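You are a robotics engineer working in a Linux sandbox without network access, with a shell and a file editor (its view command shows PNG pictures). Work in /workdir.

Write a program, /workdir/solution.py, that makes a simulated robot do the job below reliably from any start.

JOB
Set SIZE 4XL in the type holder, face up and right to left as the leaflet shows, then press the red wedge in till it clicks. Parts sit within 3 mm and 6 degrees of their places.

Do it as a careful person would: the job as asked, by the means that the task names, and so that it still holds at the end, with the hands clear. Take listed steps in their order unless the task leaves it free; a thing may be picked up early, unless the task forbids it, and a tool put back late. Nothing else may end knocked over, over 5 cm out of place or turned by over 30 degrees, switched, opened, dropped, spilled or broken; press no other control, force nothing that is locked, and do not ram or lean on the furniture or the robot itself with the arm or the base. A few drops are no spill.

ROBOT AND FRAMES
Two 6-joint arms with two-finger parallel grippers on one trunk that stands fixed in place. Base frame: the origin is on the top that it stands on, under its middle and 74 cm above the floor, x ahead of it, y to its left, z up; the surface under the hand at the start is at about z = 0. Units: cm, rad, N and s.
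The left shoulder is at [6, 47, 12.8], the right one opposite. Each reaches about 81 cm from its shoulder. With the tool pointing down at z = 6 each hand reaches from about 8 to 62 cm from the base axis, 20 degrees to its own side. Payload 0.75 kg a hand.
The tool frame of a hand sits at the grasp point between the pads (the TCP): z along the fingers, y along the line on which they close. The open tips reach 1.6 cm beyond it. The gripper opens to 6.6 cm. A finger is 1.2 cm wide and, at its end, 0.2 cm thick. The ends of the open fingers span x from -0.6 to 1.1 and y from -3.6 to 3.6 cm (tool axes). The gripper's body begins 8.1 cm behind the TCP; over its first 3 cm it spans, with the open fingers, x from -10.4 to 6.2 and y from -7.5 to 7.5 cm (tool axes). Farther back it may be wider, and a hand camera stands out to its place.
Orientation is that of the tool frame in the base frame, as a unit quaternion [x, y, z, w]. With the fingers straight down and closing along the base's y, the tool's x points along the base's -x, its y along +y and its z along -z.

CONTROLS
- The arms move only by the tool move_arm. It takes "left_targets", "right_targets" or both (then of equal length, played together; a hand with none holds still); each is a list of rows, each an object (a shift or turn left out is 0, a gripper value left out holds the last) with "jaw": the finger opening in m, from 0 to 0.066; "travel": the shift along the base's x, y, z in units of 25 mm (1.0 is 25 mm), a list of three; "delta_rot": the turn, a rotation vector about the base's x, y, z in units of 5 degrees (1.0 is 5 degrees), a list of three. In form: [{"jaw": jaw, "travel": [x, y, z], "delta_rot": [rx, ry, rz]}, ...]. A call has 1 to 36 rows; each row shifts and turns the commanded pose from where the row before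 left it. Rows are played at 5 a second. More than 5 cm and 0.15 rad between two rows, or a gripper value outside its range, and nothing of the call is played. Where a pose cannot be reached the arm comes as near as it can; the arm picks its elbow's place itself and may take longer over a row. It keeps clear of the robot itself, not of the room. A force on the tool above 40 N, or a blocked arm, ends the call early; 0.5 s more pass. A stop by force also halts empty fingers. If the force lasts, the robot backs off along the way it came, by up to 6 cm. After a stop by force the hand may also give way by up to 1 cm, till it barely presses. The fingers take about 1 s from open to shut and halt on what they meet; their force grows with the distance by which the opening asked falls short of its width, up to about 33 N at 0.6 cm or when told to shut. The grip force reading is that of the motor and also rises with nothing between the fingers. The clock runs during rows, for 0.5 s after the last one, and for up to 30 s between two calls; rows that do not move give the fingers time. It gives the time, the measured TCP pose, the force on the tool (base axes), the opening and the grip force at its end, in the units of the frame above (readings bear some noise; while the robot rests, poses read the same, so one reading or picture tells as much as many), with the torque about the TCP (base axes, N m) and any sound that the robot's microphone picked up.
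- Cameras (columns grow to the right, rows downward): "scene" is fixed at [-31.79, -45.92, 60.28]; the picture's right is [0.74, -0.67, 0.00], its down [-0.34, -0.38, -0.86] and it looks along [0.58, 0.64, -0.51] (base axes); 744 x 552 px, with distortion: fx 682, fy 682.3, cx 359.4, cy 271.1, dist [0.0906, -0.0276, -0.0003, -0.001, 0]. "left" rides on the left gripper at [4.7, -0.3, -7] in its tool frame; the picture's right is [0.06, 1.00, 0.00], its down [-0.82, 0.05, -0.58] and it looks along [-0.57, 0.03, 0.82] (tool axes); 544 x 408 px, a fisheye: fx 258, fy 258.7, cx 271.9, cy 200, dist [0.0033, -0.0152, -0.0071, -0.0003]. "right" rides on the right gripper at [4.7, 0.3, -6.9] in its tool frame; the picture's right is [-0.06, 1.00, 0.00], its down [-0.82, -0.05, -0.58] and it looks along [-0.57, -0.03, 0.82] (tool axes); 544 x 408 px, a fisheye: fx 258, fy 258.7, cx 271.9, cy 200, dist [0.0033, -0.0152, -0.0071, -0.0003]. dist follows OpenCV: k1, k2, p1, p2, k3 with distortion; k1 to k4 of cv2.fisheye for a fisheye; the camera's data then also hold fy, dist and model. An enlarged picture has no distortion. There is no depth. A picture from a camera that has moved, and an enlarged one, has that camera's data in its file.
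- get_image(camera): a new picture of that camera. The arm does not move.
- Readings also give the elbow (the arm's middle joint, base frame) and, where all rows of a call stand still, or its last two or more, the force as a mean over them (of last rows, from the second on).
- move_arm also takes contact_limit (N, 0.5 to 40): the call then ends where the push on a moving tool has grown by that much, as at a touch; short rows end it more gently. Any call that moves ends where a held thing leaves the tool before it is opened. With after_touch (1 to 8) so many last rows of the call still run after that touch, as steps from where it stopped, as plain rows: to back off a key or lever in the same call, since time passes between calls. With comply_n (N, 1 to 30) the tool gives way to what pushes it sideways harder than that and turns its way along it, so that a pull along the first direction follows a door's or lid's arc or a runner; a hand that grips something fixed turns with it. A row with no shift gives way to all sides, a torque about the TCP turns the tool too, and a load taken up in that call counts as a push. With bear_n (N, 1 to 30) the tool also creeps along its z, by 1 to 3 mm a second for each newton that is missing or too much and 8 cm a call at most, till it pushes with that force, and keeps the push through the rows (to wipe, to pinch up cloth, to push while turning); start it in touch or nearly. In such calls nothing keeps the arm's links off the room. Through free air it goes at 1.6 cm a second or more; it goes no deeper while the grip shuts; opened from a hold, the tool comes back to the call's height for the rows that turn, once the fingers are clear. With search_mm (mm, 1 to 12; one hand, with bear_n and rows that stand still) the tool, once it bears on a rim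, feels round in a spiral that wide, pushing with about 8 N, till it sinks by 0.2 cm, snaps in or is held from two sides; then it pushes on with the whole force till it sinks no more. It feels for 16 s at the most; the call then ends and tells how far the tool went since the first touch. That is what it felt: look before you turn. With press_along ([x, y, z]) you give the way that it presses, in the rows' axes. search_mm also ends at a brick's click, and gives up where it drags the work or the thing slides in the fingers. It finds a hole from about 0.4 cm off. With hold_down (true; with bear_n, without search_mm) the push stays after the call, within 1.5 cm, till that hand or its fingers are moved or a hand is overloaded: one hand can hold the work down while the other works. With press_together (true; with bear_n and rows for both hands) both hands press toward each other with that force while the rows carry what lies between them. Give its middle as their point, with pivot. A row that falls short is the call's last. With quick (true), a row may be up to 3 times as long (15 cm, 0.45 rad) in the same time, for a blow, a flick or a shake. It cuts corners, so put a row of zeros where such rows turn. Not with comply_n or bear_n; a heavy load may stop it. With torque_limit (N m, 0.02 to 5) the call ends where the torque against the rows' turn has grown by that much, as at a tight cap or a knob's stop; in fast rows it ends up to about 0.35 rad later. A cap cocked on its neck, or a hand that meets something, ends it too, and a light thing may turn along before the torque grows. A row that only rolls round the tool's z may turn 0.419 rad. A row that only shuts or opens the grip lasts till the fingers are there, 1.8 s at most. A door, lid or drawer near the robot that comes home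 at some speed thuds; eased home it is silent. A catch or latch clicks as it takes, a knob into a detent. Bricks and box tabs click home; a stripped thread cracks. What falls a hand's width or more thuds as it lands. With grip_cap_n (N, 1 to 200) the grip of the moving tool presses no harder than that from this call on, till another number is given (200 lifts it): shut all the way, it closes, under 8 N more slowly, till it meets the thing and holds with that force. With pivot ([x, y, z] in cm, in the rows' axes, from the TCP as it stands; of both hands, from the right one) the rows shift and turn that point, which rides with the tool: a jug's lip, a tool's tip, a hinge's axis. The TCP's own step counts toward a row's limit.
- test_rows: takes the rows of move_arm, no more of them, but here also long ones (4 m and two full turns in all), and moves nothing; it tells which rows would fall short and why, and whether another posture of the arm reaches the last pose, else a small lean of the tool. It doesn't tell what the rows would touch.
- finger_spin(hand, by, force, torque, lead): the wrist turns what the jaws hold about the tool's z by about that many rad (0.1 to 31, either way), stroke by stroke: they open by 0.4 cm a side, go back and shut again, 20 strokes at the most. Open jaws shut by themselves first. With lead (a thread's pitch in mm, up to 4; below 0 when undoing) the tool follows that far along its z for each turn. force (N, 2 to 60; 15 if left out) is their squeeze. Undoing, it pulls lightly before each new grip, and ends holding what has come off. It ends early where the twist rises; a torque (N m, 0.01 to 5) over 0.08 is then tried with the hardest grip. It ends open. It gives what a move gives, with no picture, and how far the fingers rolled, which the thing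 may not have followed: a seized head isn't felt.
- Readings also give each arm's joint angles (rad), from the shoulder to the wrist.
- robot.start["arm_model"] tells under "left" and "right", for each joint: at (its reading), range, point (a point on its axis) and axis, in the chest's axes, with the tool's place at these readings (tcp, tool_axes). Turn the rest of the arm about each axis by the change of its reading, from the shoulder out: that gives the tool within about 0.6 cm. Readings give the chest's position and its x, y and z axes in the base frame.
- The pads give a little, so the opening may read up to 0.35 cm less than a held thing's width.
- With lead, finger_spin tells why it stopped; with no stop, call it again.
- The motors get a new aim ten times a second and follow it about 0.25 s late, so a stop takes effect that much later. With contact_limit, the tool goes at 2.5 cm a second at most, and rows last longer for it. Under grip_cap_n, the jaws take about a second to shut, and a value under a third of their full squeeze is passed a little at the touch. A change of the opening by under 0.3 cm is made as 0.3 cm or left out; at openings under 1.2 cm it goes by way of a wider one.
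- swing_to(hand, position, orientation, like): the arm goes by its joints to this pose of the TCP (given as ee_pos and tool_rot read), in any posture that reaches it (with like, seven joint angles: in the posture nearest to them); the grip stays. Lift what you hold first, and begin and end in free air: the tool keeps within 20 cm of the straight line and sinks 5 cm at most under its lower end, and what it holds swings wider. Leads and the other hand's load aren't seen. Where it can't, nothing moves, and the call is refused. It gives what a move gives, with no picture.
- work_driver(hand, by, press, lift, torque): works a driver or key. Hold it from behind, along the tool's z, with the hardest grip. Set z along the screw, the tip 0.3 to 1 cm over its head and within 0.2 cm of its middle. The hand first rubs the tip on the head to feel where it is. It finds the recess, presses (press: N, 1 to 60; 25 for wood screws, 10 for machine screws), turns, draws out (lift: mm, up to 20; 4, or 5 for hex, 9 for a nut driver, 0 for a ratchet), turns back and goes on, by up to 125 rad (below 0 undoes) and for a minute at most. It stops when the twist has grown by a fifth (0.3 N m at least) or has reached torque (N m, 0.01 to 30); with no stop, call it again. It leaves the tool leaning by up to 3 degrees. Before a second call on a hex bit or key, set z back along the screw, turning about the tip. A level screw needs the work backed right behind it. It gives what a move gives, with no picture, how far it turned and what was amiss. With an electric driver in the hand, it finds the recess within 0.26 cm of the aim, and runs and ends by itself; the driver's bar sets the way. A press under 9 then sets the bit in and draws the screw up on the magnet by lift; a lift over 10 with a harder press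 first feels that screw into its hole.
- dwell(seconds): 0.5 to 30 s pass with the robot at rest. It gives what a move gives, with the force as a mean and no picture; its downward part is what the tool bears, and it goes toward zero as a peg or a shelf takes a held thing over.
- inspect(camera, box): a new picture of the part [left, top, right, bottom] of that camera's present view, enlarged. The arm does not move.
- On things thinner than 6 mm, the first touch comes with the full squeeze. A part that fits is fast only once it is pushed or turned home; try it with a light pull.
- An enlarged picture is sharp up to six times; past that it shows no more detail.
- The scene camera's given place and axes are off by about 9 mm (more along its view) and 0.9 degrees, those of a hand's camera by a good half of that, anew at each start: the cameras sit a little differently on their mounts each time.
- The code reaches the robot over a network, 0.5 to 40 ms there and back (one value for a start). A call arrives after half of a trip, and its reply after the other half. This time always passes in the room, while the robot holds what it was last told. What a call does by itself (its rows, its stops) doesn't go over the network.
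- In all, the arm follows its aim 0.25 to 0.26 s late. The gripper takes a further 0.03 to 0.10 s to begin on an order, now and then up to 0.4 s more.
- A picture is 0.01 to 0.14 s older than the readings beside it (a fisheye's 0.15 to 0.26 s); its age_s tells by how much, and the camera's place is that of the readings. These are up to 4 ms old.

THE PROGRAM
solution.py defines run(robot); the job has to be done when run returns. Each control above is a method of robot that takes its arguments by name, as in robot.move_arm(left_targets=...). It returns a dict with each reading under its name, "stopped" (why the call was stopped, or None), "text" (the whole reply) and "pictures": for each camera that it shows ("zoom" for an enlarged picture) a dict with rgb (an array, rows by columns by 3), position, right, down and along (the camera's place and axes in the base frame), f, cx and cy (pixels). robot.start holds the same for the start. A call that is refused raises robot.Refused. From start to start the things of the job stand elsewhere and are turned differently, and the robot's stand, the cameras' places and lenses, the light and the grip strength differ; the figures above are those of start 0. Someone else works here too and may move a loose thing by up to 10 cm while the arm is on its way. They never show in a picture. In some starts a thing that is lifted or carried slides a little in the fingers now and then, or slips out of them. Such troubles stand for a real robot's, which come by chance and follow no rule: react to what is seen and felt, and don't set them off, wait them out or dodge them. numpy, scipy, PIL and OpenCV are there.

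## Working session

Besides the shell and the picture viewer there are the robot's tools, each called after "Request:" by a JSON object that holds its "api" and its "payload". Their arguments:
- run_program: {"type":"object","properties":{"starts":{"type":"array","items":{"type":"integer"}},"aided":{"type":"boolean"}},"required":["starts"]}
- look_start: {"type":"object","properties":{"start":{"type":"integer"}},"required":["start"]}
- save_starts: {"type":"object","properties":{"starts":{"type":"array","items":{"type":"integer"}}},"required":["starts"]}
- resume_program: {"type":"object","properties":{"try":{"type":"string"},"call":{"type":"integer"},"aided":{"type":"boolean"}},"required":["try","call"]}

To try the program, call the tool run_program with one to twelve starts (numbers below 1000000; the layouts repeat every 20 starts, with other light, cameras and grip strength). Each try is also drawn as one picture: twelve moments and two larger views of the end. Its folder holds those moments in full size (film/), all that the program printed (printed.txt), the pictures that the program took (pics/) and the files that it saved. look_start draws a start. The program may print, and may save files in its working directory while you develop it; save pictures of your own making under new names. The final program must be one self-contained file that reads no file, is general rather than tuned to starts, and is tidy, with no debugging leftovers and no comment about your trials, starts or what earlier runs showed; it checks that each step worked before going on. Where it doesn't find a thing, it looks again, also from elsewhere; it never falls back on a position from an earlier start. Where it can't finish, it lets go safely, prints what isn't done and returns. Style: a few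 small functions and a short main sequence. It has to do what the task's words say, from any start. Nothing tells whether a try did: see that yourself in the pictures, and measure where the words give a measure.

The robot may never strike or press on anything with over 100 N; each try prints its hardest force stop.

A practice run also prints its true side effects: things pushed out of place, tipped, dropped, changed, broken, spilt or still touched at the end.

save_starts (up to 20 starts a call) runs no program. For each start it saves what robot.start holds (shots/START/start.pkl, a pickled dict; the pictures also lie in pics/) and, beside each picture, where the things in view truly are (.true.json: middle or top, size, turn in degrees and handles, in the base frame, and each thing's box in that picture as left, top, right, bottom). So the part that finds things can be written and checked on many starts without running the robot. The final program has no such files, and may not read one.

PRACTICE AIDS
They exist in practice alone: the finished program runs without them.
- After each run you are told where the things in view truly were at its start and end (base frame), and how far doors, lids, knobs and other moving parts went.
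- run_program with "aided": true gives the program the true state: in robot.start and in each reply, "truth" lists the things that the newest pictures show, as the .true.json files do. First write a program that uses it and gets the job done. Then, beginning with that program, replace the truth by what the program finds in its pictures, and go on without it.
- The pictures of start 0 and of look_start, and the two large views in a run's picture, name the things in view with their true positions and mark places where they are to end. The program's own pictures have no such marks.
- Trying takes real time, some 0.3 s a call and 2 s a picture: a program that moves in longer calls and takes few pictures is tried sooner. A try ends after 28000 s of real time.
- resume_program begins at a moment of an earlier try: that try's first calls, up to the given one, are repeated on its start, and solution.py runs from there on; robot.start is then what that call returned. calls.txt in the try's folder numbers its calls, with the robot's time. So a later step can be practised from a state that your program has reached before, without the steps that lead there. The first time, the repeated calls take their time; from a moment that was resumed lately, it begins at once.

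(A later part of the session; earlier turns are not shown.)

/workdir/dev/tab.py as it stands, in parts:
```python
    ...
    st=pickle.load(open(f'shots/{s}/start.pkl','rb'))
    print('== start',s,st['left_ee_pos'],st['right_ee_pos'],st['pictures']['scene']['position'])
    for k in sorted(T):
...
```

View /workdir/dev/m0.png

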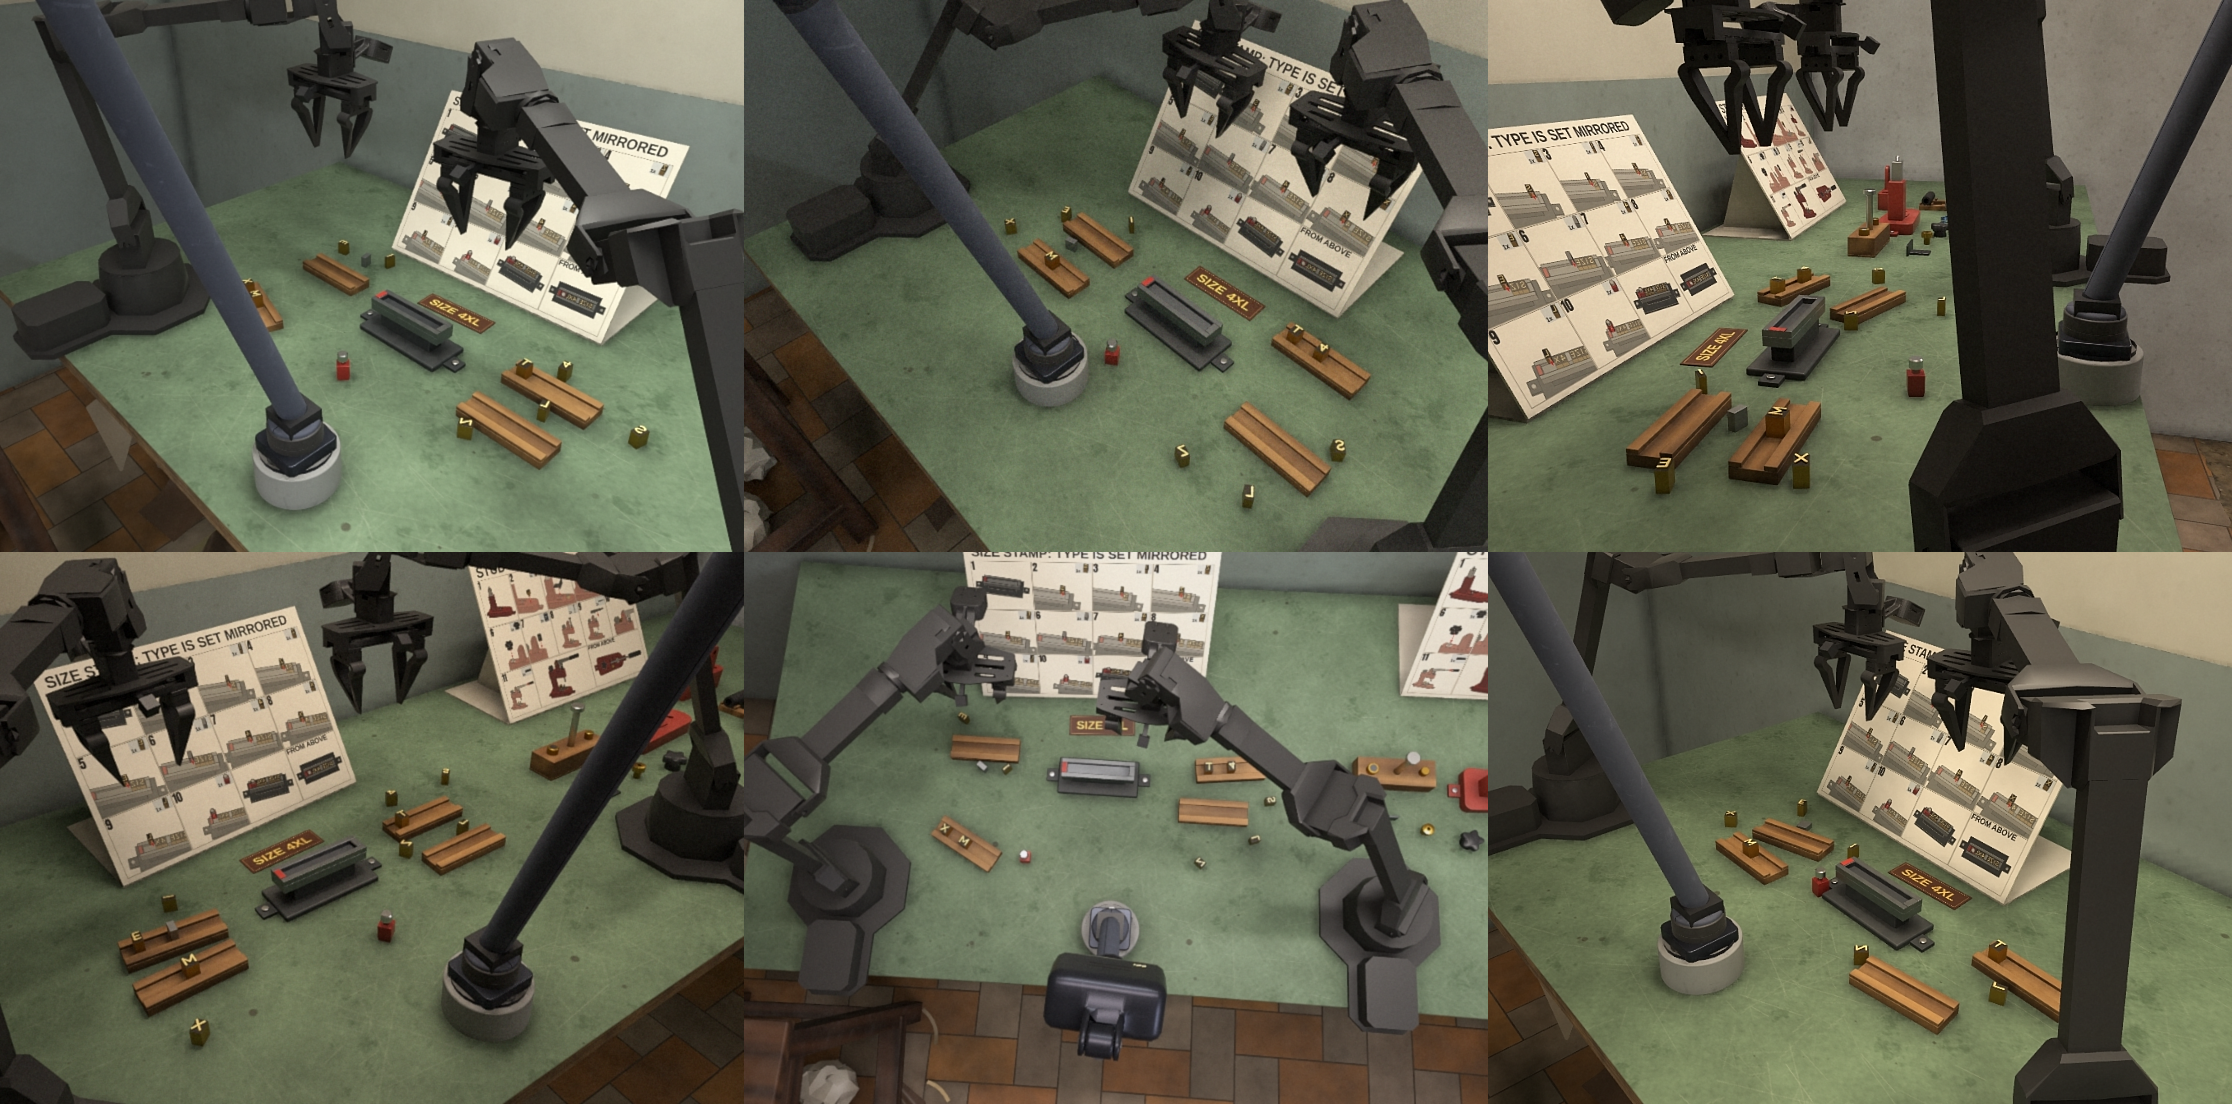

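```bash
cd /workdir; sed -n 120,400p dev/tab.txt | sed 's/\[12.6, 4.4, 1.7\]//; s/  */ /g' | grep -v "sample labelx"
```

```text
== start 7 [37.19, 37.81, 23.22] [39.54, -47.06, 20.33] [-17.91 -52.15 89.07]
 blank type [33.2, 33.7, 2.2] -110.0 
 edge guide [22.2, -43.0, 1.0] [4.0, 5.2, 2.0] 0.0 
 figure four type [28.0, -13.5, 1.2] -14.0 
 letter e type [40.5, 34.8, 1.2] -132.0 
 letter i type [36.8, 21.7, 1.2] 27.0 
 letter l type [19.6, -13.7, 1.2] -153.0 
 letter s type [27.4, -22.1, 1.2] -35.0 
 letter x type [24.3, 41.6, 1.2] 118.0 
 letter z type [17.0, 0.3, 1.2] 87.0 
 locking wedge [11.5, 10.7, 2.0] [1.8, 1.8, 4.0] 21.0 
 lower die [32.0, -40.3, 3.7] [2.0, 2.0, 2.2] -90.0 
 parts block [32.0, -44.8, 1.8] [13.6, 5.0, 3.6] -90.0 
 pivot pin [32.0, -49.3, 2.8] [1.5, 1.5, 4.3] -90.0 
 press ram [32.0, -44.8, 5.8] [2.3, 2.3, 10.8] -90.0 
 thumb nut [22.0, -50.5, 1.2] [2.1, 2.1, 2.4] -90.0 
 type stick [33.2, 33.7, 0.9] -110.0 
== start 8 [31.44, 27.61, 32.22] [35.01, -4.78, 22.91] [12.7 75.1 62.01]
 blank type [32.8, 31.8, 1.0] 141.0 
 figure four type [35.4, -17.6, 2.4] 91.0 
 letter e type [33.3, 37.2, 1.2] -116.0 
 letter i type [32.8, 19.4, 0.9] -98.0 68
 letter l type [21.1, -12.3, 1.2] 142.0 
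 letter m type [19.6, 20.7, 2.4] -112.0 
 letter s type [32.8, -23.5, 1.2] -141.0 
 letter t type [36.7, -8.3, 2.4] -98.0 
 letter x type [20.2, 28.6, 1.2] 9.0 
 letter z type [28.8, -3.8, 1.2] -74.0 
 locking wedge [27.0, 19.6, 2.0] [1.8, 1.8, 4.0] -34.0 
 sample label [44.0, 9.0, 0.1] [12.5, 4.0, 0.2] -87.0 
 type leaflet [60.9, 10.8, 13.3] [42.0, 19.3, 26.5] -94.0 
 type stick [28.0, -12.5, 0.9] -90.0 
 type stick [36.1, -12.4, 0.9] -98.0 
 type stick [37.5, 30.5, 0.9] -90.0 
== start 9 [33.55, 10.79, 23.06] [35.7, -21.54, 23.12] [-33.59 51.75 58.88]
 blank type [23.0, 19.4, 1.0] -82.0 
 figure four type [31.0, -32.5, 1.2] -169.0 
 letter e type [26.7, 25.9, 1.2] -61.0 
 letter i type [26.5, 7.3, 1.2] 85.0 
 letter m type [18.0, 15.5, 2.4] -90.0 
 letter s type [30.4, -35.8, 1.2] 135.0 
 letter t type [27.5, -23.3, 2.4] -90.0 
 letter x type [12.4, 22.9, 1.2] 32.0 
 letter z type [13.8, -21.3, 1.2] -14.0 
 locking wedge [18.1, 4.1, 2.0] [1.8, 1.8, 4.0] 51.0 
 sample label [34.0, -6.0, 0.1] [12.5, 4.0, 0.2] -87.0 
 type leaflet [50.1, -7.5, 13.3] [42.0, 19.3, 26.5] -91.0 
 type stick [16.2, -32.7, 0.9] -114.0 
 type stick [18.0, 15.5, 0.9] -90.0 
 type stick [26.3, 16.7, 0.9] -98.0 
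 type stick [27.5, -27.5, 0.9] -90.0 
== start 10 [31.32, 16.4, 27.76] [33.17, -12.04, 26.21] [-33.81 -48.7 66.82]
 blank type [34.7, 22.5, 1.0] 79.0 
 figure four type [34.5, -20.1, 2.4] 82.0 
 letter e type [36.0, 25.8, 1.2] 8.0 
 letter i type [33.5, 15.5, 1.2] -14.0 
 letter l type [9.7, -24.2, 1.2] -157.0 
 letter m type [18.0, 20.5, 2.4] -90.0 
 letter s type [34.0, -24.2, 2.4] -98.0 
 letter t type [35.1, -15.9, 2.4] -98.0 
 letter x type [20.6, 33.0, 1.2] 138.0 
 letter z type [8.0, -18.7, 1.2] -31.0 
 locking wedge [15.6, 8.2, 2.0] [1.8, 1.8, 4.0] -36.0 
 sample label [34.0, -1.0, 0.1] [12.5, 4.0, 0.2] -87.0 
 type leaflet [49.8, -3.1, 13.3] [42.0, 19.3, 26.5] -88.0 
 type stick [18.0, 20.5, 0.9] -90.0 
 type stick [27.5, 20.5, 0.9] -90.0 
 type stick [34.5, -20.1, 0.9] -98.0 
== start 11 [30.77, 17.35, 25.67] [32.88, -12.72, 25.69] [ 3.08 25.81 96.55]
 blank type [33.5, 15.8, 1.0] 177.0 
 figure four type [33.8, -24.1, 1.2] -67.0 
 letter e type [32.8, 28.6, 1.2] 9.0 
 letter i type [33.8, 12.7, 1.2] -109.0 
 letter l type [24.2, -23.2, 1.2] -76.0 
 letter m type [28.0, 20.5, 2.4] -90.0 
 letter s type [33.4, -30.7, 1.2] 143.0 
 letter t type [37.5, -18.3, 2.4] -90.0 
 letter x type [30.6, 33.4, 1.2] -55.0 
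 letter z type [19.4, -12.4, 1.2] 102.0 
 locking wedge [25.3, 10.1, 2.0] [1.8, 1.8, 4.0] -112.0 
 sample label [44.0, -1.0, 0.1] [12.5, 4.0, 0.2] -87.0 
 type stick [28.0, -22.5, 0.9] -90.0 
 type stick [28.0, 20.5, 0.9] -90.0 
 type stick [37.5, -22.5, 0.9] -90.0 
 type stick [37.5, 20.5, 0.9] -90.0 
== start 12 [29.47, 19.56, 28.96] [28.14, -6.24, 27.38] [-1.45 -1.01 99.97]
 blank type [44.0, 25.1, 1.0] 146.0 
 figure four type [32.8, -18.1, 1.2] 56.0 
 letter e type [45.1, 34.3, 1.2] -33.0 
 letter i type [41.1, 21.7, 1.2] -42.0 
 letter l type [18.5, -18.0, 1.2] -62.0 
 letter m type [28.0, 25.5, 2.4] -90.0 
 letter s type [32.8, -25.7, 1.2] -168.0 
 letter t type [37.5, -13.3, 2.4] -90.0 
 letter x type [27.1, 34.0, 1.2] -102.0 
 letter z type [22.2, -7.6, 1.2] -109.0 
 locking wedge [25.4, 11.9, 2.0] [1.8, 1.8, 4.0] -77.0 
 sample label [44.0, 4.0, 0.1] [12.5, 4.0, 0.2] -87.0 
 type stick [28.0, -17.5, 0.9] -90.0 
 type stick [28.0, 25.5, 0.9] -90.0 
 type stick [37.5, -17.5, 0.9] -90.0 
 type stick [37.5, 25.5, 0.9] -90.0 
== start 13 [32.53, 13.57, 23.1] [33.58, -10.55, 23.05] [-35.47 -50.06 63.58]
 blank type [34.5, 20.0, 1.0] 19.0 
 figure four type [22.9, -25.2, 1.2] -12.0 
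 letter e type [31.8, 25.4, 1.2] 70.0 
 letter i type [29.2, 12.9, 1.2] 78.0 
 letter l type [7.8, -20.1, 1.2] 148.0 
 letter m type [18.0, 20.5, 2.4] -90.0 
 letter s type [21.7, -32.4, 1.2] 73.0 
 letter t type [27.5, -18.3, 2.4] -90.0 
 letter x type [18.7, 31.0, 1.2] -28.0 
 letter z type [11.8, -16.4, 1.2] 35.0 
 locking wedge [12.0, 1.3, 2.0] [1.8, 1.8, 4.0] -172.0 
 sample label [34.0, -1.0, 0.1] [12.5, 4.0, 0.2] -87.0 
 type leaflet [50.4, 6.6, 13.3] [42.0, 19.3, 26.5] -97.0 
 type stick [18.0, 20.5, 0.9] -90.0 
 type stick [27.5, -22.5, 0.9] -90.0 
 type stick [28.3, 24.2, 0.9] -103.0 
== start 14 [33.18, 25.46, 28.24] [34.89, -5.46, 23.0] [10.99 50.41 88.42]
 blank type [32.6, 29.3, 2.2] -72.0 
 figure four type [39.4, -19.2, 2.4] 74.0 
 letter e type [42.4, 30.3, 1.2] -1.0 
 letter i type [42.4, 22.0, 1.2] -161.0 
 letter l type [28.3, -18.1, 1.2] -3.0 
 letter m type [23.0, 25.5, 2.4] -90.0 
 letter s type [32.3, -29.1, 1.2] -3.0 
 letter t type [40.5, -15.2, 2.4] -106.0 
 letter x type [25.8, 33.3, 1.2] 46.0 
 letter z type [15.0, -11.8, 1.2] 90.0 
 locking wedge [12.9, 11.4, 2.0] [1.8, 1.8, 4.0] -117.0 
 sample label [39.0, 4.0, 0.1] [12.5, 4.0, 0.2] -87.0 
 type leaflet [56.3, 6.4, 13.3] [42.0, 19.3, 26.5] -94.0 
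 type stick [23.0, -17.5, 0.9] -90.0 
 type stick [32.6, 29.3, 0.9] -72.0 
 type stick [39.4, -19.2, 0.9] -106.0 
== start 15 [39.43, 26.05, 23.09] [33.81, -9.89, 23.04] [-24.99 -58.95 58.14]
 blank type [31.4, 23.5, 1.0] -16.0 
 figure four type [36.0, -19.9, 1.2] -106.0 
 letter e type [20.6, 32.2, 1.2] -172.0 
 letter i type [32.8, 18.6, 1.2] -115.0 
 letter l type [6.2, -17.9, 2.5] 97.0 
 letter m type [11.2, 22.0, 2.4] -117.0 
 letter s type [22.6, -27.7, 1.2] 59.0 
 letter t type [27.5, -18.3, 2.4] -90.0 
 letter x type [10.5, 27.8, 1.2] 156.0 
 letter z type [16.7, -13.5, 1.2] -13.0 
 locking wedge [9.5, 11.8, 2.0] [1.8, 1.8, 4.0] 64.0 
 sample label [34.0, -1.0, 0.1] [12.5, 4.0, 0.2] -87.0 
 type leaflet [48.5, 8.2, 13.3] [42.0, 19.3, 26.5] -90.0 
 type stick [7.0, -15.9, 0.9] -112.0 
 type stick [27.5, -22.5, 0.9] -90.0 
 type stick [27.5, 20.5, 0.9] -90.0 
== start 16 [31.12, 16.69, 26.73] [34.17, -8.73, 22.99] [-22.84 58.09 64.86]
 blank type [23.0, 19.9, 1.0] 83.0 
 figure four type [32.2, -22.2, 1.2] 173.0 
 letter e type [28.1, 30.7, 1.2] -113.0 
 letter i type [34.5, 10.9, 1.2] 93.0 
 letter l type [11.5, -25.0, 1.2] 110.0 
 letter m type [18.0, 20.5, 2.4] -90.0 
 letter s type [28.8, -30.2, 1.2] 31.0 
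 letter t type [27.5, -18.3, 2.4] -90.0 
 letter x type [17.7, 28.6, 1.2] -13.0 
 letter z type [14.9, -11.1, 1.2] 48.0 
 locking wedge [14.9, 2.1, 2.0] [1.8, 1.8, 4.0] -60.0 
 sample label [34.0, -1.0, 0.1] [12.5, 4.0, 0.2] -87.0 
 type leaflet [48.7, -9.9, 13.3] [42.0, 19.3, 26.5] -92.0 
 type stick [18.0, 20.5, 0.9] -90.0 
 type stick [27.5, -22.5, 0.9] -90.0 
 type stick [32.3, 17.6, 0.9] -100.0 
== start 17 [35.46, 21.96, 23.16] [33.7, -10.46, 23.02] [-32.58 -43.19 76.55]
 blank type [32.1, 22.2, 1.0] 21.0 
 figure four type [30.8, -15.8, 2.4] 84.0 
 letter e type [26.7, 30.1, 1.2] -39.0 
 letter i type [34.2, 12.0, 1.2] -155.0 
 letter l type [9.4, -24.9, 1.2] -46.0 
 letter s type [30.4, -20.0, 2.4] -96.0 
 letter t type [31.2, -11.6, 2.4] -96.0 
 letter x type [1.2, 20.8, 1.2] 2.0 
 letter z type [11.3, -19.2, 1.2] 46.0 
 locking wedge [20.4, 15.2, 2.0] [1.8, 1.8, 4.0] -48.0 
 sample label [34.0, -1.0, 0.1] [12.5, 4.0, 0.2] -87.0 
 type leaflet [49.7, 6.9, 13.3] [42.0, 19.3, 26.5] -90.0 
 type stick [5.5, 16.7, 0.9] -77.0 
 type stick [18.0, -22.5, 0.9] -90.0 
 type stick [27.5, 20.5, 0.9] -90.0 
 type stick [30.8, -15.8, 0.9] -96.0 
== start 18 [31.19, 16.51, 23.14] [33.66, -10.49, 23.01] [-12.06 -4.02 99.86]
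 blank type [25.6, 23.7, 2.2] -92.0 
 figure four type [32.1, -22.9, 1.2] -63.0 
 letter e type [33.9, 30.4, 1.2] 63.0 
 letter i type [32.7, 16.5, 1.2] 17.0 
 letter l type [12.4, -21.0, 1.2] -173.0 
 letter m type [18.0, 20.5, 2.4] -90.0 
 letter s type [28.8, -34.2, 1.2] 85.0 
 letter t type [26.7, -22.7, 2.4] -94.0 
 letter x type [14.0, 30.0, 1.2] 54.0 
 letter z type [16.1, -10.5, 1.2] -162.0 
 locking wedge [8.4, 9.2, 2.0] [1.8, 1.8, 4.0] -1.0 
 sample label [34.0, -1.0, 0.1] [12.5, 4.0, 0.2] -87.0 
 type leaflet [51.5, -10.5, 13.3] [42.0, 19.3, 26.5] -89.0 
 type stick [18.0, 20.5, 0.9] -90.0 
 type stick [25.6, 23.7, 0.9] -92.0 
 type stick [26.4, -26.9, 0.9] -94.0 
== start 19 [33.06, 12.3, 26.41] [33.2, -11.94, 26.42] [ 0.25 -4.73 99.74]
 blank type [36.3, 17.8, 1.0] 115.0 
 figure four type [38.1, -28.6, 1.2] -11.0 
 letter e type [39.4, 21.4, 1.2] 96.0 
 letter i type [38.8, 10.0, 1.2] -46.0 
 letter l type [26.9, -25.1, 1.2] -24.0 
 letter m type [23.0, 15.5, 2.4] -90.0 
 letter s type [36.0, -32.5, 1.2] -86.0 
 letter t type [32.5, -23.3, 2.4] -90.0 
 letter x type [30.2, 29.3, 1.2] 68.0 
 letter z type [22.3, -15.7, 1.2] -2.0 
 locking wedge [23.7, 3.8, 2.0] [1.8, 1.8, 4.0] -126.0 
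 sample label [39.0, -6.0, 0.1] [12.5, 4.0, 0.2] -87.0 
 type leaflet [54.4, -3.8, 13.3] [42.0, 19.3, 26.5] -88.0 
 type stick [23.0, 15.5, 0.9] -90.0 
 type stick [32.5, -27.5, 0.9] -90.0 
 type stick [32.5, 15.5, 0.9] -90.0 
```

View /workdir/dev/m6.png

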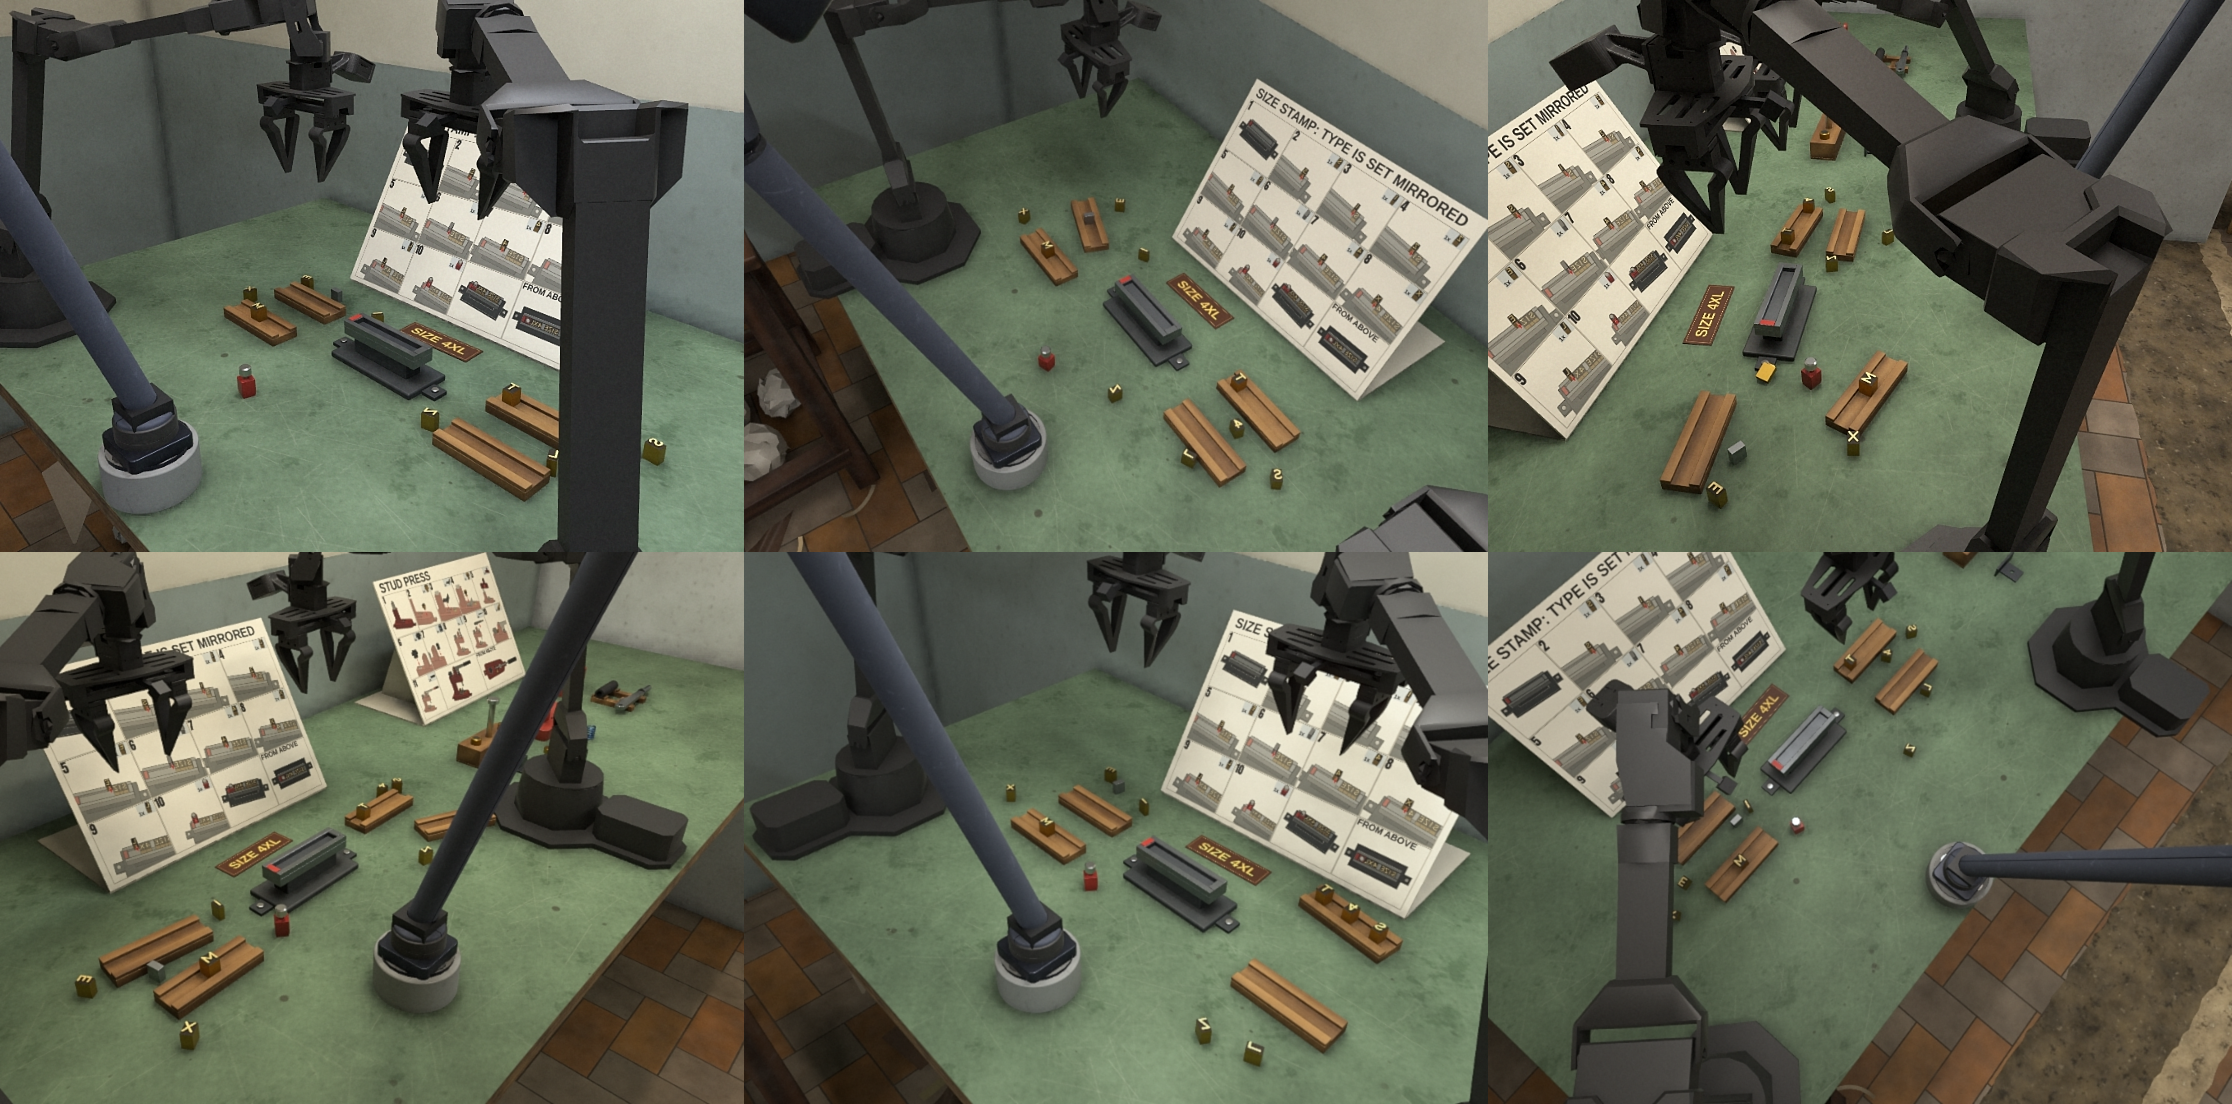

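View /workdir/dev/m12.png

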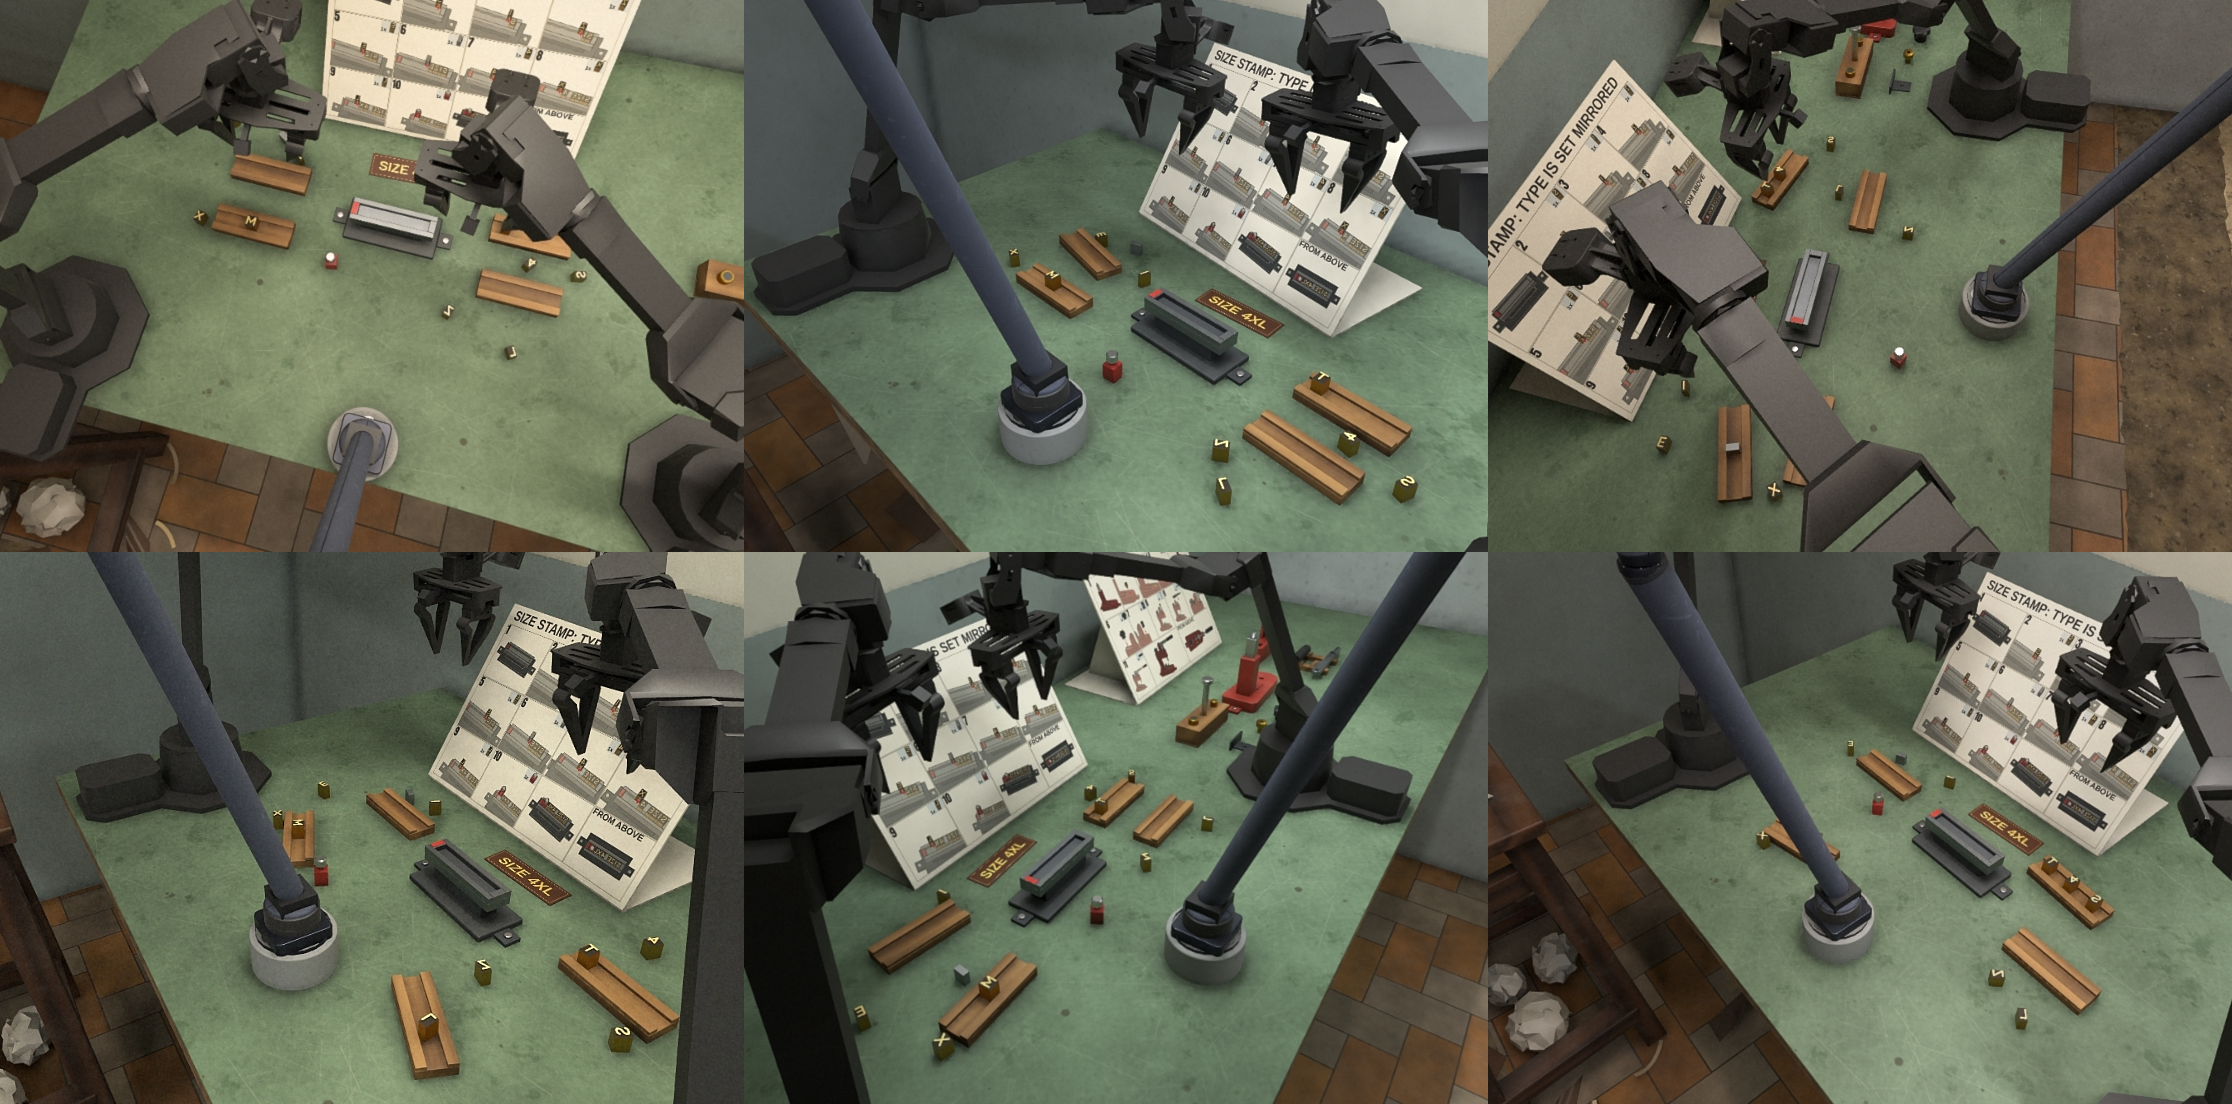

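```bash
cd /workdir; cat > dev/base.py <<'E'
import numpy as np, cv2, pickle, time
from scipy.spatial.transform import Rotation as Rot
DOWN = Rot.from_quat([0,1,0,0])
class Arm:
    def __init__(s, robot, side):
        s.robot, s.side = robot, side
        s.last = robot.start
        s.p = np.array(robot.start[side+'_ee_pos'],float); s.R = Rot.from_quat(robot.start[side+'_tool_rot'])
    def meas(s): return np.array(s.last[s.side+'_ee_pos']), Rot.from_quat(s.last[s.side+'_tool_rot'])
    def go(s, p=None, R=None, jaw=None, step=3.0, rstep=0.14, hold=0, **kw):
        p = s.p if p is None else np.array(p,float); R = s.R if R is None else R
        d = p - s.p; r = (R*s.R.inv()).as_rotvec()
        n = int(max(1, np.ceil(np.linalg.norm(d)/step), np.ceil(np.linalg.norm(r)/rstep)))
        row = {'travel': list(d/n/2.5), 'delta_rot': list(np.degrees(r)/n/5)}
        if jaw is not None: row['jaw'] = jaw/100
        rows = [row]*n + [{'travel':[0,0,0]}]*hold
        s.last = s.robot.move_arm(**{s.side+'_targets': rows}, **kw)
        s.p, s.R = p, R
        return s.last
    def rep(s, tag=''):
        p,R = s.meas()
        print(tag, 'cmd', s.p.round(2), 'read', p, 'err', (p-s.p).round(2), 'rerr', np.degrees((R*s.R.inv()).as_rotvec()).round(2), 'F', s.last[s.side+'_force'], 'w', s.last[s.side+'_width'], 'g', s.last[s.side+'_gripper_force'], 't', s.last['clock'], s.last['stopped'])
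def yaw(a): return Rot.from_euler('z', a, degrees=True)*DOWN
E
cat dev/base.py > solution.py; cat >> solution.py <<'E'
def run(robot):
    L, R = Arm(robot,'left'), Arm(robot,'right')
    print(robot.start.keys())
    r = L.go([22,42,26], yaw(0)); L.rep(); print(r.keys(), r['pictures'].keys()); print(r['text'])
    r = R.go([20,-25,26], yaw(0)); R.rep()
    for box in [[380,80,700,350],[400,200,520,300],[480,230,630,340],[350,280,480,380]]:
        z = robot.inspect(camera='scene', box=box); print({k:(v if k!='rgb' else v.shape) for k,v in z['pictures']['zoom'].items()}, z['clock'] if 'clock' in z else None)
    print(z['text'])
    R.go([30,9,16], yaw(0)); R.rep()
    r = robot.get_image(camera='right'); print(r['text']); print(r.get('truth'))
    z = robot.inspect(camera='right', box=[170,20,380,200]); print({k:(v if k!='rgb' else v.shape) for k,v in z['pictures']['zoom'].items()})
    R.go([30,9,12], yaw(90)); R.rep()
    robot.get_image(camera='right')
    z = robot.inspect(camera='right', box=[170,20,380,200])
    R.go(jaw=2.0,hold=4); R.rep()
    z = robot.inspect(camera='right', box=[200,100,340,240])
    R.go(jaw=0.0,hold=4); R.rep()
    z = robot.inspect(camera='right', box=[200,100,340,240])
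    R.go([33,9,20], Rot.from_euler('y',-35,degrees=True)*yaw(0), jaw=6.6); R.rep()
    robot.get_image(camera='right')
    z = robot.inspect(camera='right', box=[122,50,422,350])
E
```

```text
(no output)
```

Request:
{"api": "run_program", "payload": {"starts": [0], "aided": true}}

```text
start 0: the program ran to its end; ended at 17 s after 19 calls; force stops 0; side effects: none; picture: runs/003_start0/film.png
truly, at the start (base frame, cm): letter s type middle [33.0, -24.3, 1.2], turned -104.0 degrees; letter i type middle [42.0, 26.6, 1.2], turned -101.0 degrees; letter z type middle [18.9, -9.3, 1.2], turned 29.0 degrees; letter e type middle [39.5, 36.1, 1.2], turned 9.0 degrees; blank type middle [39.4, 30.0, 1.0], turned 103.0 degrees; figure four type middle [37.5, -11.5, 1.2], turned 95.0 degrees; letter x type middle [17.9, 35.4, 2.4], turned -108.0 degrees; letter l type middle [28.7, -14.0, 1.2], turned -75.0 degrees; locking wedge middle [15.7, 9.7, 2.0], turned -42.0 degrees; letter t type middle [32.5, -8.3, 2.4], turned -90.0 degrees; type stick middle [32.5, -12.5, 0.9], turned -90.0 degrees; type stick middle [23.0, -12.5, 0.9], turned -90.0 degrees; type stick middle [32.5, 30.5, 0.9], turned -90.0 degrees; sample label middle [39.0, 9.0, 0.1], turned -87.0 degrees; letter m type middle [16.6, 31.4, 2.4], turned -108.0 degrees; type stick middle [16.6, 31.4, 0.9], turned -108.0 degrees
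truly, at the end (base frame, cm): letter s type middle [33.0, -24.3, 1.2], turned -104.0 degrees; letter i type middle [42.0, 26.6, 1.2], turned -101.0 degrees; letter z type middle [18.9, -9.3, 1.2], turned 29.0 degrees; letter e type middle [39.5, 36.1, 1.2], turned 9.0 degrees; blank type middle [39.4, 30.0, 1.0], turned 103.0 degrees; figure four type middle [37.5, -11.5, 1.2], turned 95.0 degrees; letter x type middle [17.9, 35.4, 2.4], turned -108.0 degrees; letter l type middle [28.7, -14.0, 1.2], turned -75.0 degrees; locking wedge middle [15.7, 9.7, 2.0], turned -42.0 degrees; letter t type middle [32.5, -8.3, 2.4], turned -90.0 degrees; sample label middle [39.0, 9.0, 0.1], turned -87.0 degrees; type stick middle [32.5, -12.5, 0.9], turned -90.0 degrees; letter m type middle [16.6, 31.4, 2.4], turned -108.0 degrees; type stick middle [23.0, -12.5, 0.9], turned -90.0 degrees; type stick middle [16.6, 31.4, 0.9], turned -108.0 degrees; type leaflet middle [56.7, 10.0, 13.3], turned -89.0 degrees
e type', 'centre': [39.5, 36.1, 1.2], 'size': [1.1, 1.8, 2.3], 'yaw': 9.0, 'tilt': 0, 'foot_top_z': [0.0, 2.3]}, {'name': 'blank type', 'centre': [39.4, 30.0, 1.0], 'size': [1.0, 1.8, 2.0], 'yaw': 103.0, 'tilt': 0, 'foot_top_z': [0.0, 2.0]}, {'name': 'figure four type', 'centre': [37.5, -11.5, 1.2], 'size': [1.3, 1.8, 2.3], 'yaw': 95.0, 'tilt': 0, 'foot_top_z': [0.0, 2.3]}, {'name': 'letter x type', 'centre': [17.9, 35.4, 2.4], 'size': [1.4, 1.8, 2.3], 'yaw': -108.0, 'tilt': 0, 'foot_top_z': [1.2, 3.5]}, {'name': 'letter l type', 'centre': [28.7, -14.0, 1.2], 'size': [1.1, 1.8, 2.3], 'yaw': -75.0, 'tilt': 0, 'foot_top_z': [0.0, 2.3]}, {'name': 'locking wedge', 'centre': [15.7, 9.7, 2.0], 'size': [1.8, 1.8, 4.0], 'yaw': -42.0, 'tilt': 0, 'foot_top_z': [0.0, 4.1]}, {'name':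 'letter t type', 'centre': [32.5, -8.3, 2.4], 'size': [1.4, 1.8, 2.3], 'yaw': -90.0, 'tilt': 0, 'foot_top_z': [1.2, 3.5]}, {'name': 'sample label', 'centre': [39.0, 9.0, 0.1], 'size': [12.5, 4.0, 0.2], 'yaw': -87.0, 'tilt': 0, 'foot_top_z': [0.0, 0.2]}, {'name': 'type stick', 'centre': [32.5, -12.5, 0.9], 'size': [12.6, 4.4, 1.7], 'yaw': -90.0, 'tilt': 0, 'foot_top_z': [0.0, 1.7]}, {'name': 'type stick', 'centre': [23.0, -12.5, 0.9], 'size': [12.6, 4.4, 1.7], 'yaw': -90.0, 'tilt': 0, 'foot_top_z': [0.0, 1.7]}, {'name': 'letter m type', 'centre': [16.6, 31.4, 2.4], 'size': [1.6, 1.8, 2.3], 'yaw': -108.0, 'tilt': 0, 'foot_top_z': [1.2, 3.5]}, {'name': 'type stick', 'centre': [16.6, 31.4, 0.9], 'size': [12.6, 4.4, 1.7], 'yaw': -108.0, 'tilt': 0, 'foot_top_z': [0.0, 1.7]}, {'name': 'type leaflet', 'centre': [56.7, 10.0, 13.3], 'size': [42.0, 19.3, 26.5], 'yaw': -89.0, 'tilt': 0, 'foot_top_z': [0.0, 26.5]}]
{'position': array([23.92,  3.66, 24.52]), 'right': array([0.0642, 0.9979, 0.0042]), 'down': array([ 0.8152, -0.0549,  0.5765]), 'along': array([ 0.5756, -0.0336, -0.8171]), 'f': 511.6, 'cx': 262.4, 'cy': 505.6, 'age_s': 0.21, 'rgb': (544, 544, 3)}
 cmd [30.  9. 12.] read [28.21  3.62 12.3 ] err [-1.79 -5.38  0.3 ] rerr [-1.62  1.94 -0.32] F [5.7, 12.4, 2.0] w 6.59 g 0.0 t 10.1 None
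 cmd [30.  9. 12.] read [28.25  3.57 12.31] err [-1.75 -5.43  0.31] rerr [-1.46  2.11  0.  ] F [5.3, 11.6, 2.2] w 2.02 g 0.1 t 12.2 None
 cmd [30.  9. 12.] read [28.24  3.49 12.97] err [-1.76 -5.51  0.97] rerr [-1.38  2.03  0.  ] F [-1.1, -1.7, -0.8] w 0.0 g 24.6 t 14.1 None
 cmd [33.  9. 20.] read [31.32  3.42 21.56] err [-1.68 -5.58  1.56] rerr [-0.2   0.09  1.02] F [-2.3, -9.3, -3.6] w 6.59 g 0.1 t 17.1 None
```

```bash
cd /workdir; cut -c1-330 runs/003_start0/printed.txt | grep -v "^\[{" | head -90; cut -c1-150 runs/003_start0/calls.txt; ls runs/003_start0 runs/003_start0/pics | tr '\n' ' '
```

```text
dict_keys(['stopped', 'text', 'clock', 'left_ee_pos', 'left_tool_rot', 'left_force', 'left_wrist_torque', 'left_width', 'left_gripper_force', 'left_joint angles', 'left_elbow', 'right_ee_pos', 'right_tool_rot', 'right_force', 'right_wrist_torque', 'right_width', 'right_gripper_force', 'right_joint angles', 'right_elbow', 'chest 
 cmd [22. 42. 26.] read [22.11 41.96 26.34] err [ 0.11 -0.04  0.34] rerr [-0.57 -0.46 -0.11] F [2.3, -0.7, 1.5] w 6.59 g 0.2 t 1.8 None
dict_keys(['stopped', 'text', 'clock', 'left_ee_pos', 'left_tool_rot', 'left_force', 'left_wrist_torque', 'left_width', 'left_gripper_force', 'left_joint angles', 'left_elbow', 'right_ee_pos', 'right_tool_rot', 'right_force', 'right_wrist_torque', 'right_width', 'right_gripper_force', 'right_joint angles', 'right_elbow', "left j
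clock: 1.8
left_ee_pos: [22.11, 41.96, 26.34]
left_tool_rot: [0.001, 1.0, -0.005, 0.004]
left_force: [2.3, -0.7, 1.5]
left_wrist_torque: [-0.03, -0.14, 0.03]
left_width: 6.59
left_gripper_force: 0.2
left_joint angles: [0.293, -0.627, 0.0, 2.005, 0.007, 1.752, 0.293]
left_elbow: [-6.19, 50.7, 40.59]
right_ee_pos: [28.75, -2.46, 22.75]
right_tool_rot: [-0.003, 1.0, -0.008, -0.004]
right_force: [3.1, 5.1, 2.9]
right_wrist_torque: [-0.12, 0.02, 0.0]
right_width: 6.59
right_gripper_force: 0.1
right_joint angles: [1.098, 0.583, 0.0, 0.712, 0.002, 1.864, 1.093]
right_elbow: [15.77, -27.91, 34.59]
left joints allow a turn about the tool's z of: [3.316, -2.618]
chest position: [0.0, 0.0, 12.8]
chest axes: [[1.0, 0.0, 0.0], [0.0, 1.0, 0.0], [0.0, 0.0, 1.0]]
 cmd [ 20. -25.  26.] read [ 19.9  -24.87  26.62] err [-0.1   0.13  0.62] rerr [ 0.34 -0.11 -0.11] F [1.4, 3.5, 1.4] w 6.59 g 0.2 t 4.1 None
{'position': array([-31.79, -45.92,  60.28]), 'right': array([ 0.7411, -0.6714,  0.    ]), 'down': array([-0.3398, -0.375 , -0.8625]), 'along': array([ 0.5791,  0.6392, -0.5061]), 'f': 1401.5, 'cx': 7.4, 'cy': 389.7, 'age_s': 0.074, 'rgb': (552, 744, 3)} None
{'position': array([-31.79, -45.92,  60.28]), 'right': array([ 0.7411, -0.6714,  0.    ]), 'down': array([-0.3398, -0.375 , -0.8625]), 'along': array([ 0.5791,  0.6392, -0.5061]), 'f': 3768.4, 'cx': -181.9, 'cy': 391.9, 'age_s': 0.084, 'rgb': (552, 744, 3)} None
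{'position': array([-31.79, -45.92,  60.28]), 'right': array([ 0.7411, -0.6714,  0.    ]), 'down': array([-0.3398, -0.375 , -0.8625]), 'along': array([ 0.5791,  0.6392, -0.5061]), 'f': 3431.1, 'cx': -603.2, 'cy': 205.9, 'age_s': 0.094, 'rgb': (552, 744, 3)} None
{'position': array([-31.79, -45.92,  60.28]), 'right': array([ 0.7411, -0.6714,  0.    ]), 'down': array([-0.3398, -0.375 , -0.8625]), 'along': array([ 0.5791,  0.6392, -0.5061]), 'f': 3774.5, 'cx': 64.9, 'cy': -49.5, 'age_s': 0.104, 'rgb': (552, 744, 3)} None
5.53 times; it has an f, cx and cy of its own
 cmd [30.  9. 16.] read [28.58  3.46 17.63] err [-1.42 -5.54  1.63] rerr [ 0.11  0.   -0.23] F [-1.7, -2.8, -0.4] w 6.59 g 0.1 t 7.2 None
taken
{'position': array([23.92,  3.66, 24.52]), 'right': array([0.0642, 0.9979, 0.0042]), 'down': array([ 0.8152, -0.0549,  0.5765]), 'along': array([ 0.5756, -0.0336, -0.8171]), 'f': 511.6, 'cx': 262.4, 'cy': 505.6, 'age_s': 0.21, 'rgb': (544, 544, 3)}
 cmd [30.  9. 12.] read [28.21  3.62 12.3 ] err [-1.79 -5.38  0.3 ] rerr [-1.62  1.94 -0.32] F [5.7, 12.4, 2.0] w 6.59 g 0.0 t 10.1 None
 cmd [30.  9. 12.] read [28.25  3.57 12.31] err [-1.75 -5.43  0.31] rerr [-1.46  2.11  0.  ] F [5.3, 11.6, 2.2] w 2.02 g 0.1 t 12.2 None
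 cmd [30.  9. 12.] read [28.24  3.49 12.97] err [-1.76 -5.51  0.97] rerr [-1.38  2.03  0.  ] F [-1.1, -1.7, -0.8] w 0.0 g 24.6 t 14.1 None
 cmd [33.  9. 20.] read [31.32  3.42 21.56] err [-1.68 -5.58  1.56] rerr [-0.2   0.09  1.02] F [-2.3, -9.3, -3.6] w 6.59 g 0.1 t 17.1 None
1 1.8 s move_arm
2 4.1 s move_arm
3 4.1 s inspect
4 4.1 s inspect
5 4.1 s inspect
6 4.1 s inspect
7 7.2 s move_arm
8 7.2 s get_image
9 7.2 s inspect
10 10.1 s move_arm
11 10.1 s get_image
12 10.1 s inspect
13 12.2 s move_arm
14 12.2 s inspect
15 14.1 s move_arm
16 14.1 s inspect
17 17.1 s move_arm
18 17.1 s get_image
19 17.1 s inspect
runs/003_start0: calls.txt film film.png pics printed.txt solution.py  runs/003_start0/pics: 000_left.json 000_left.png 000_right.json 000_right.png 000_scene.json 000_scene.png 003_zoom.json 003_zoom.png 004_zoom.json 004_zoom.png 005_zoom.json 005_zoom.png 006_zoom.json 006_zoom.png 009_right.json 009_right.png 010_zoom.json 010_zoom.png 012_right.json 012_right.png 013_zoom.json 013_zoom.png 016_zoom.json 016_zoom.png 018_zoom.json 018_zoom.png 020_right.json 020_right.png 021_zoom.json 021_zoom.png 
```

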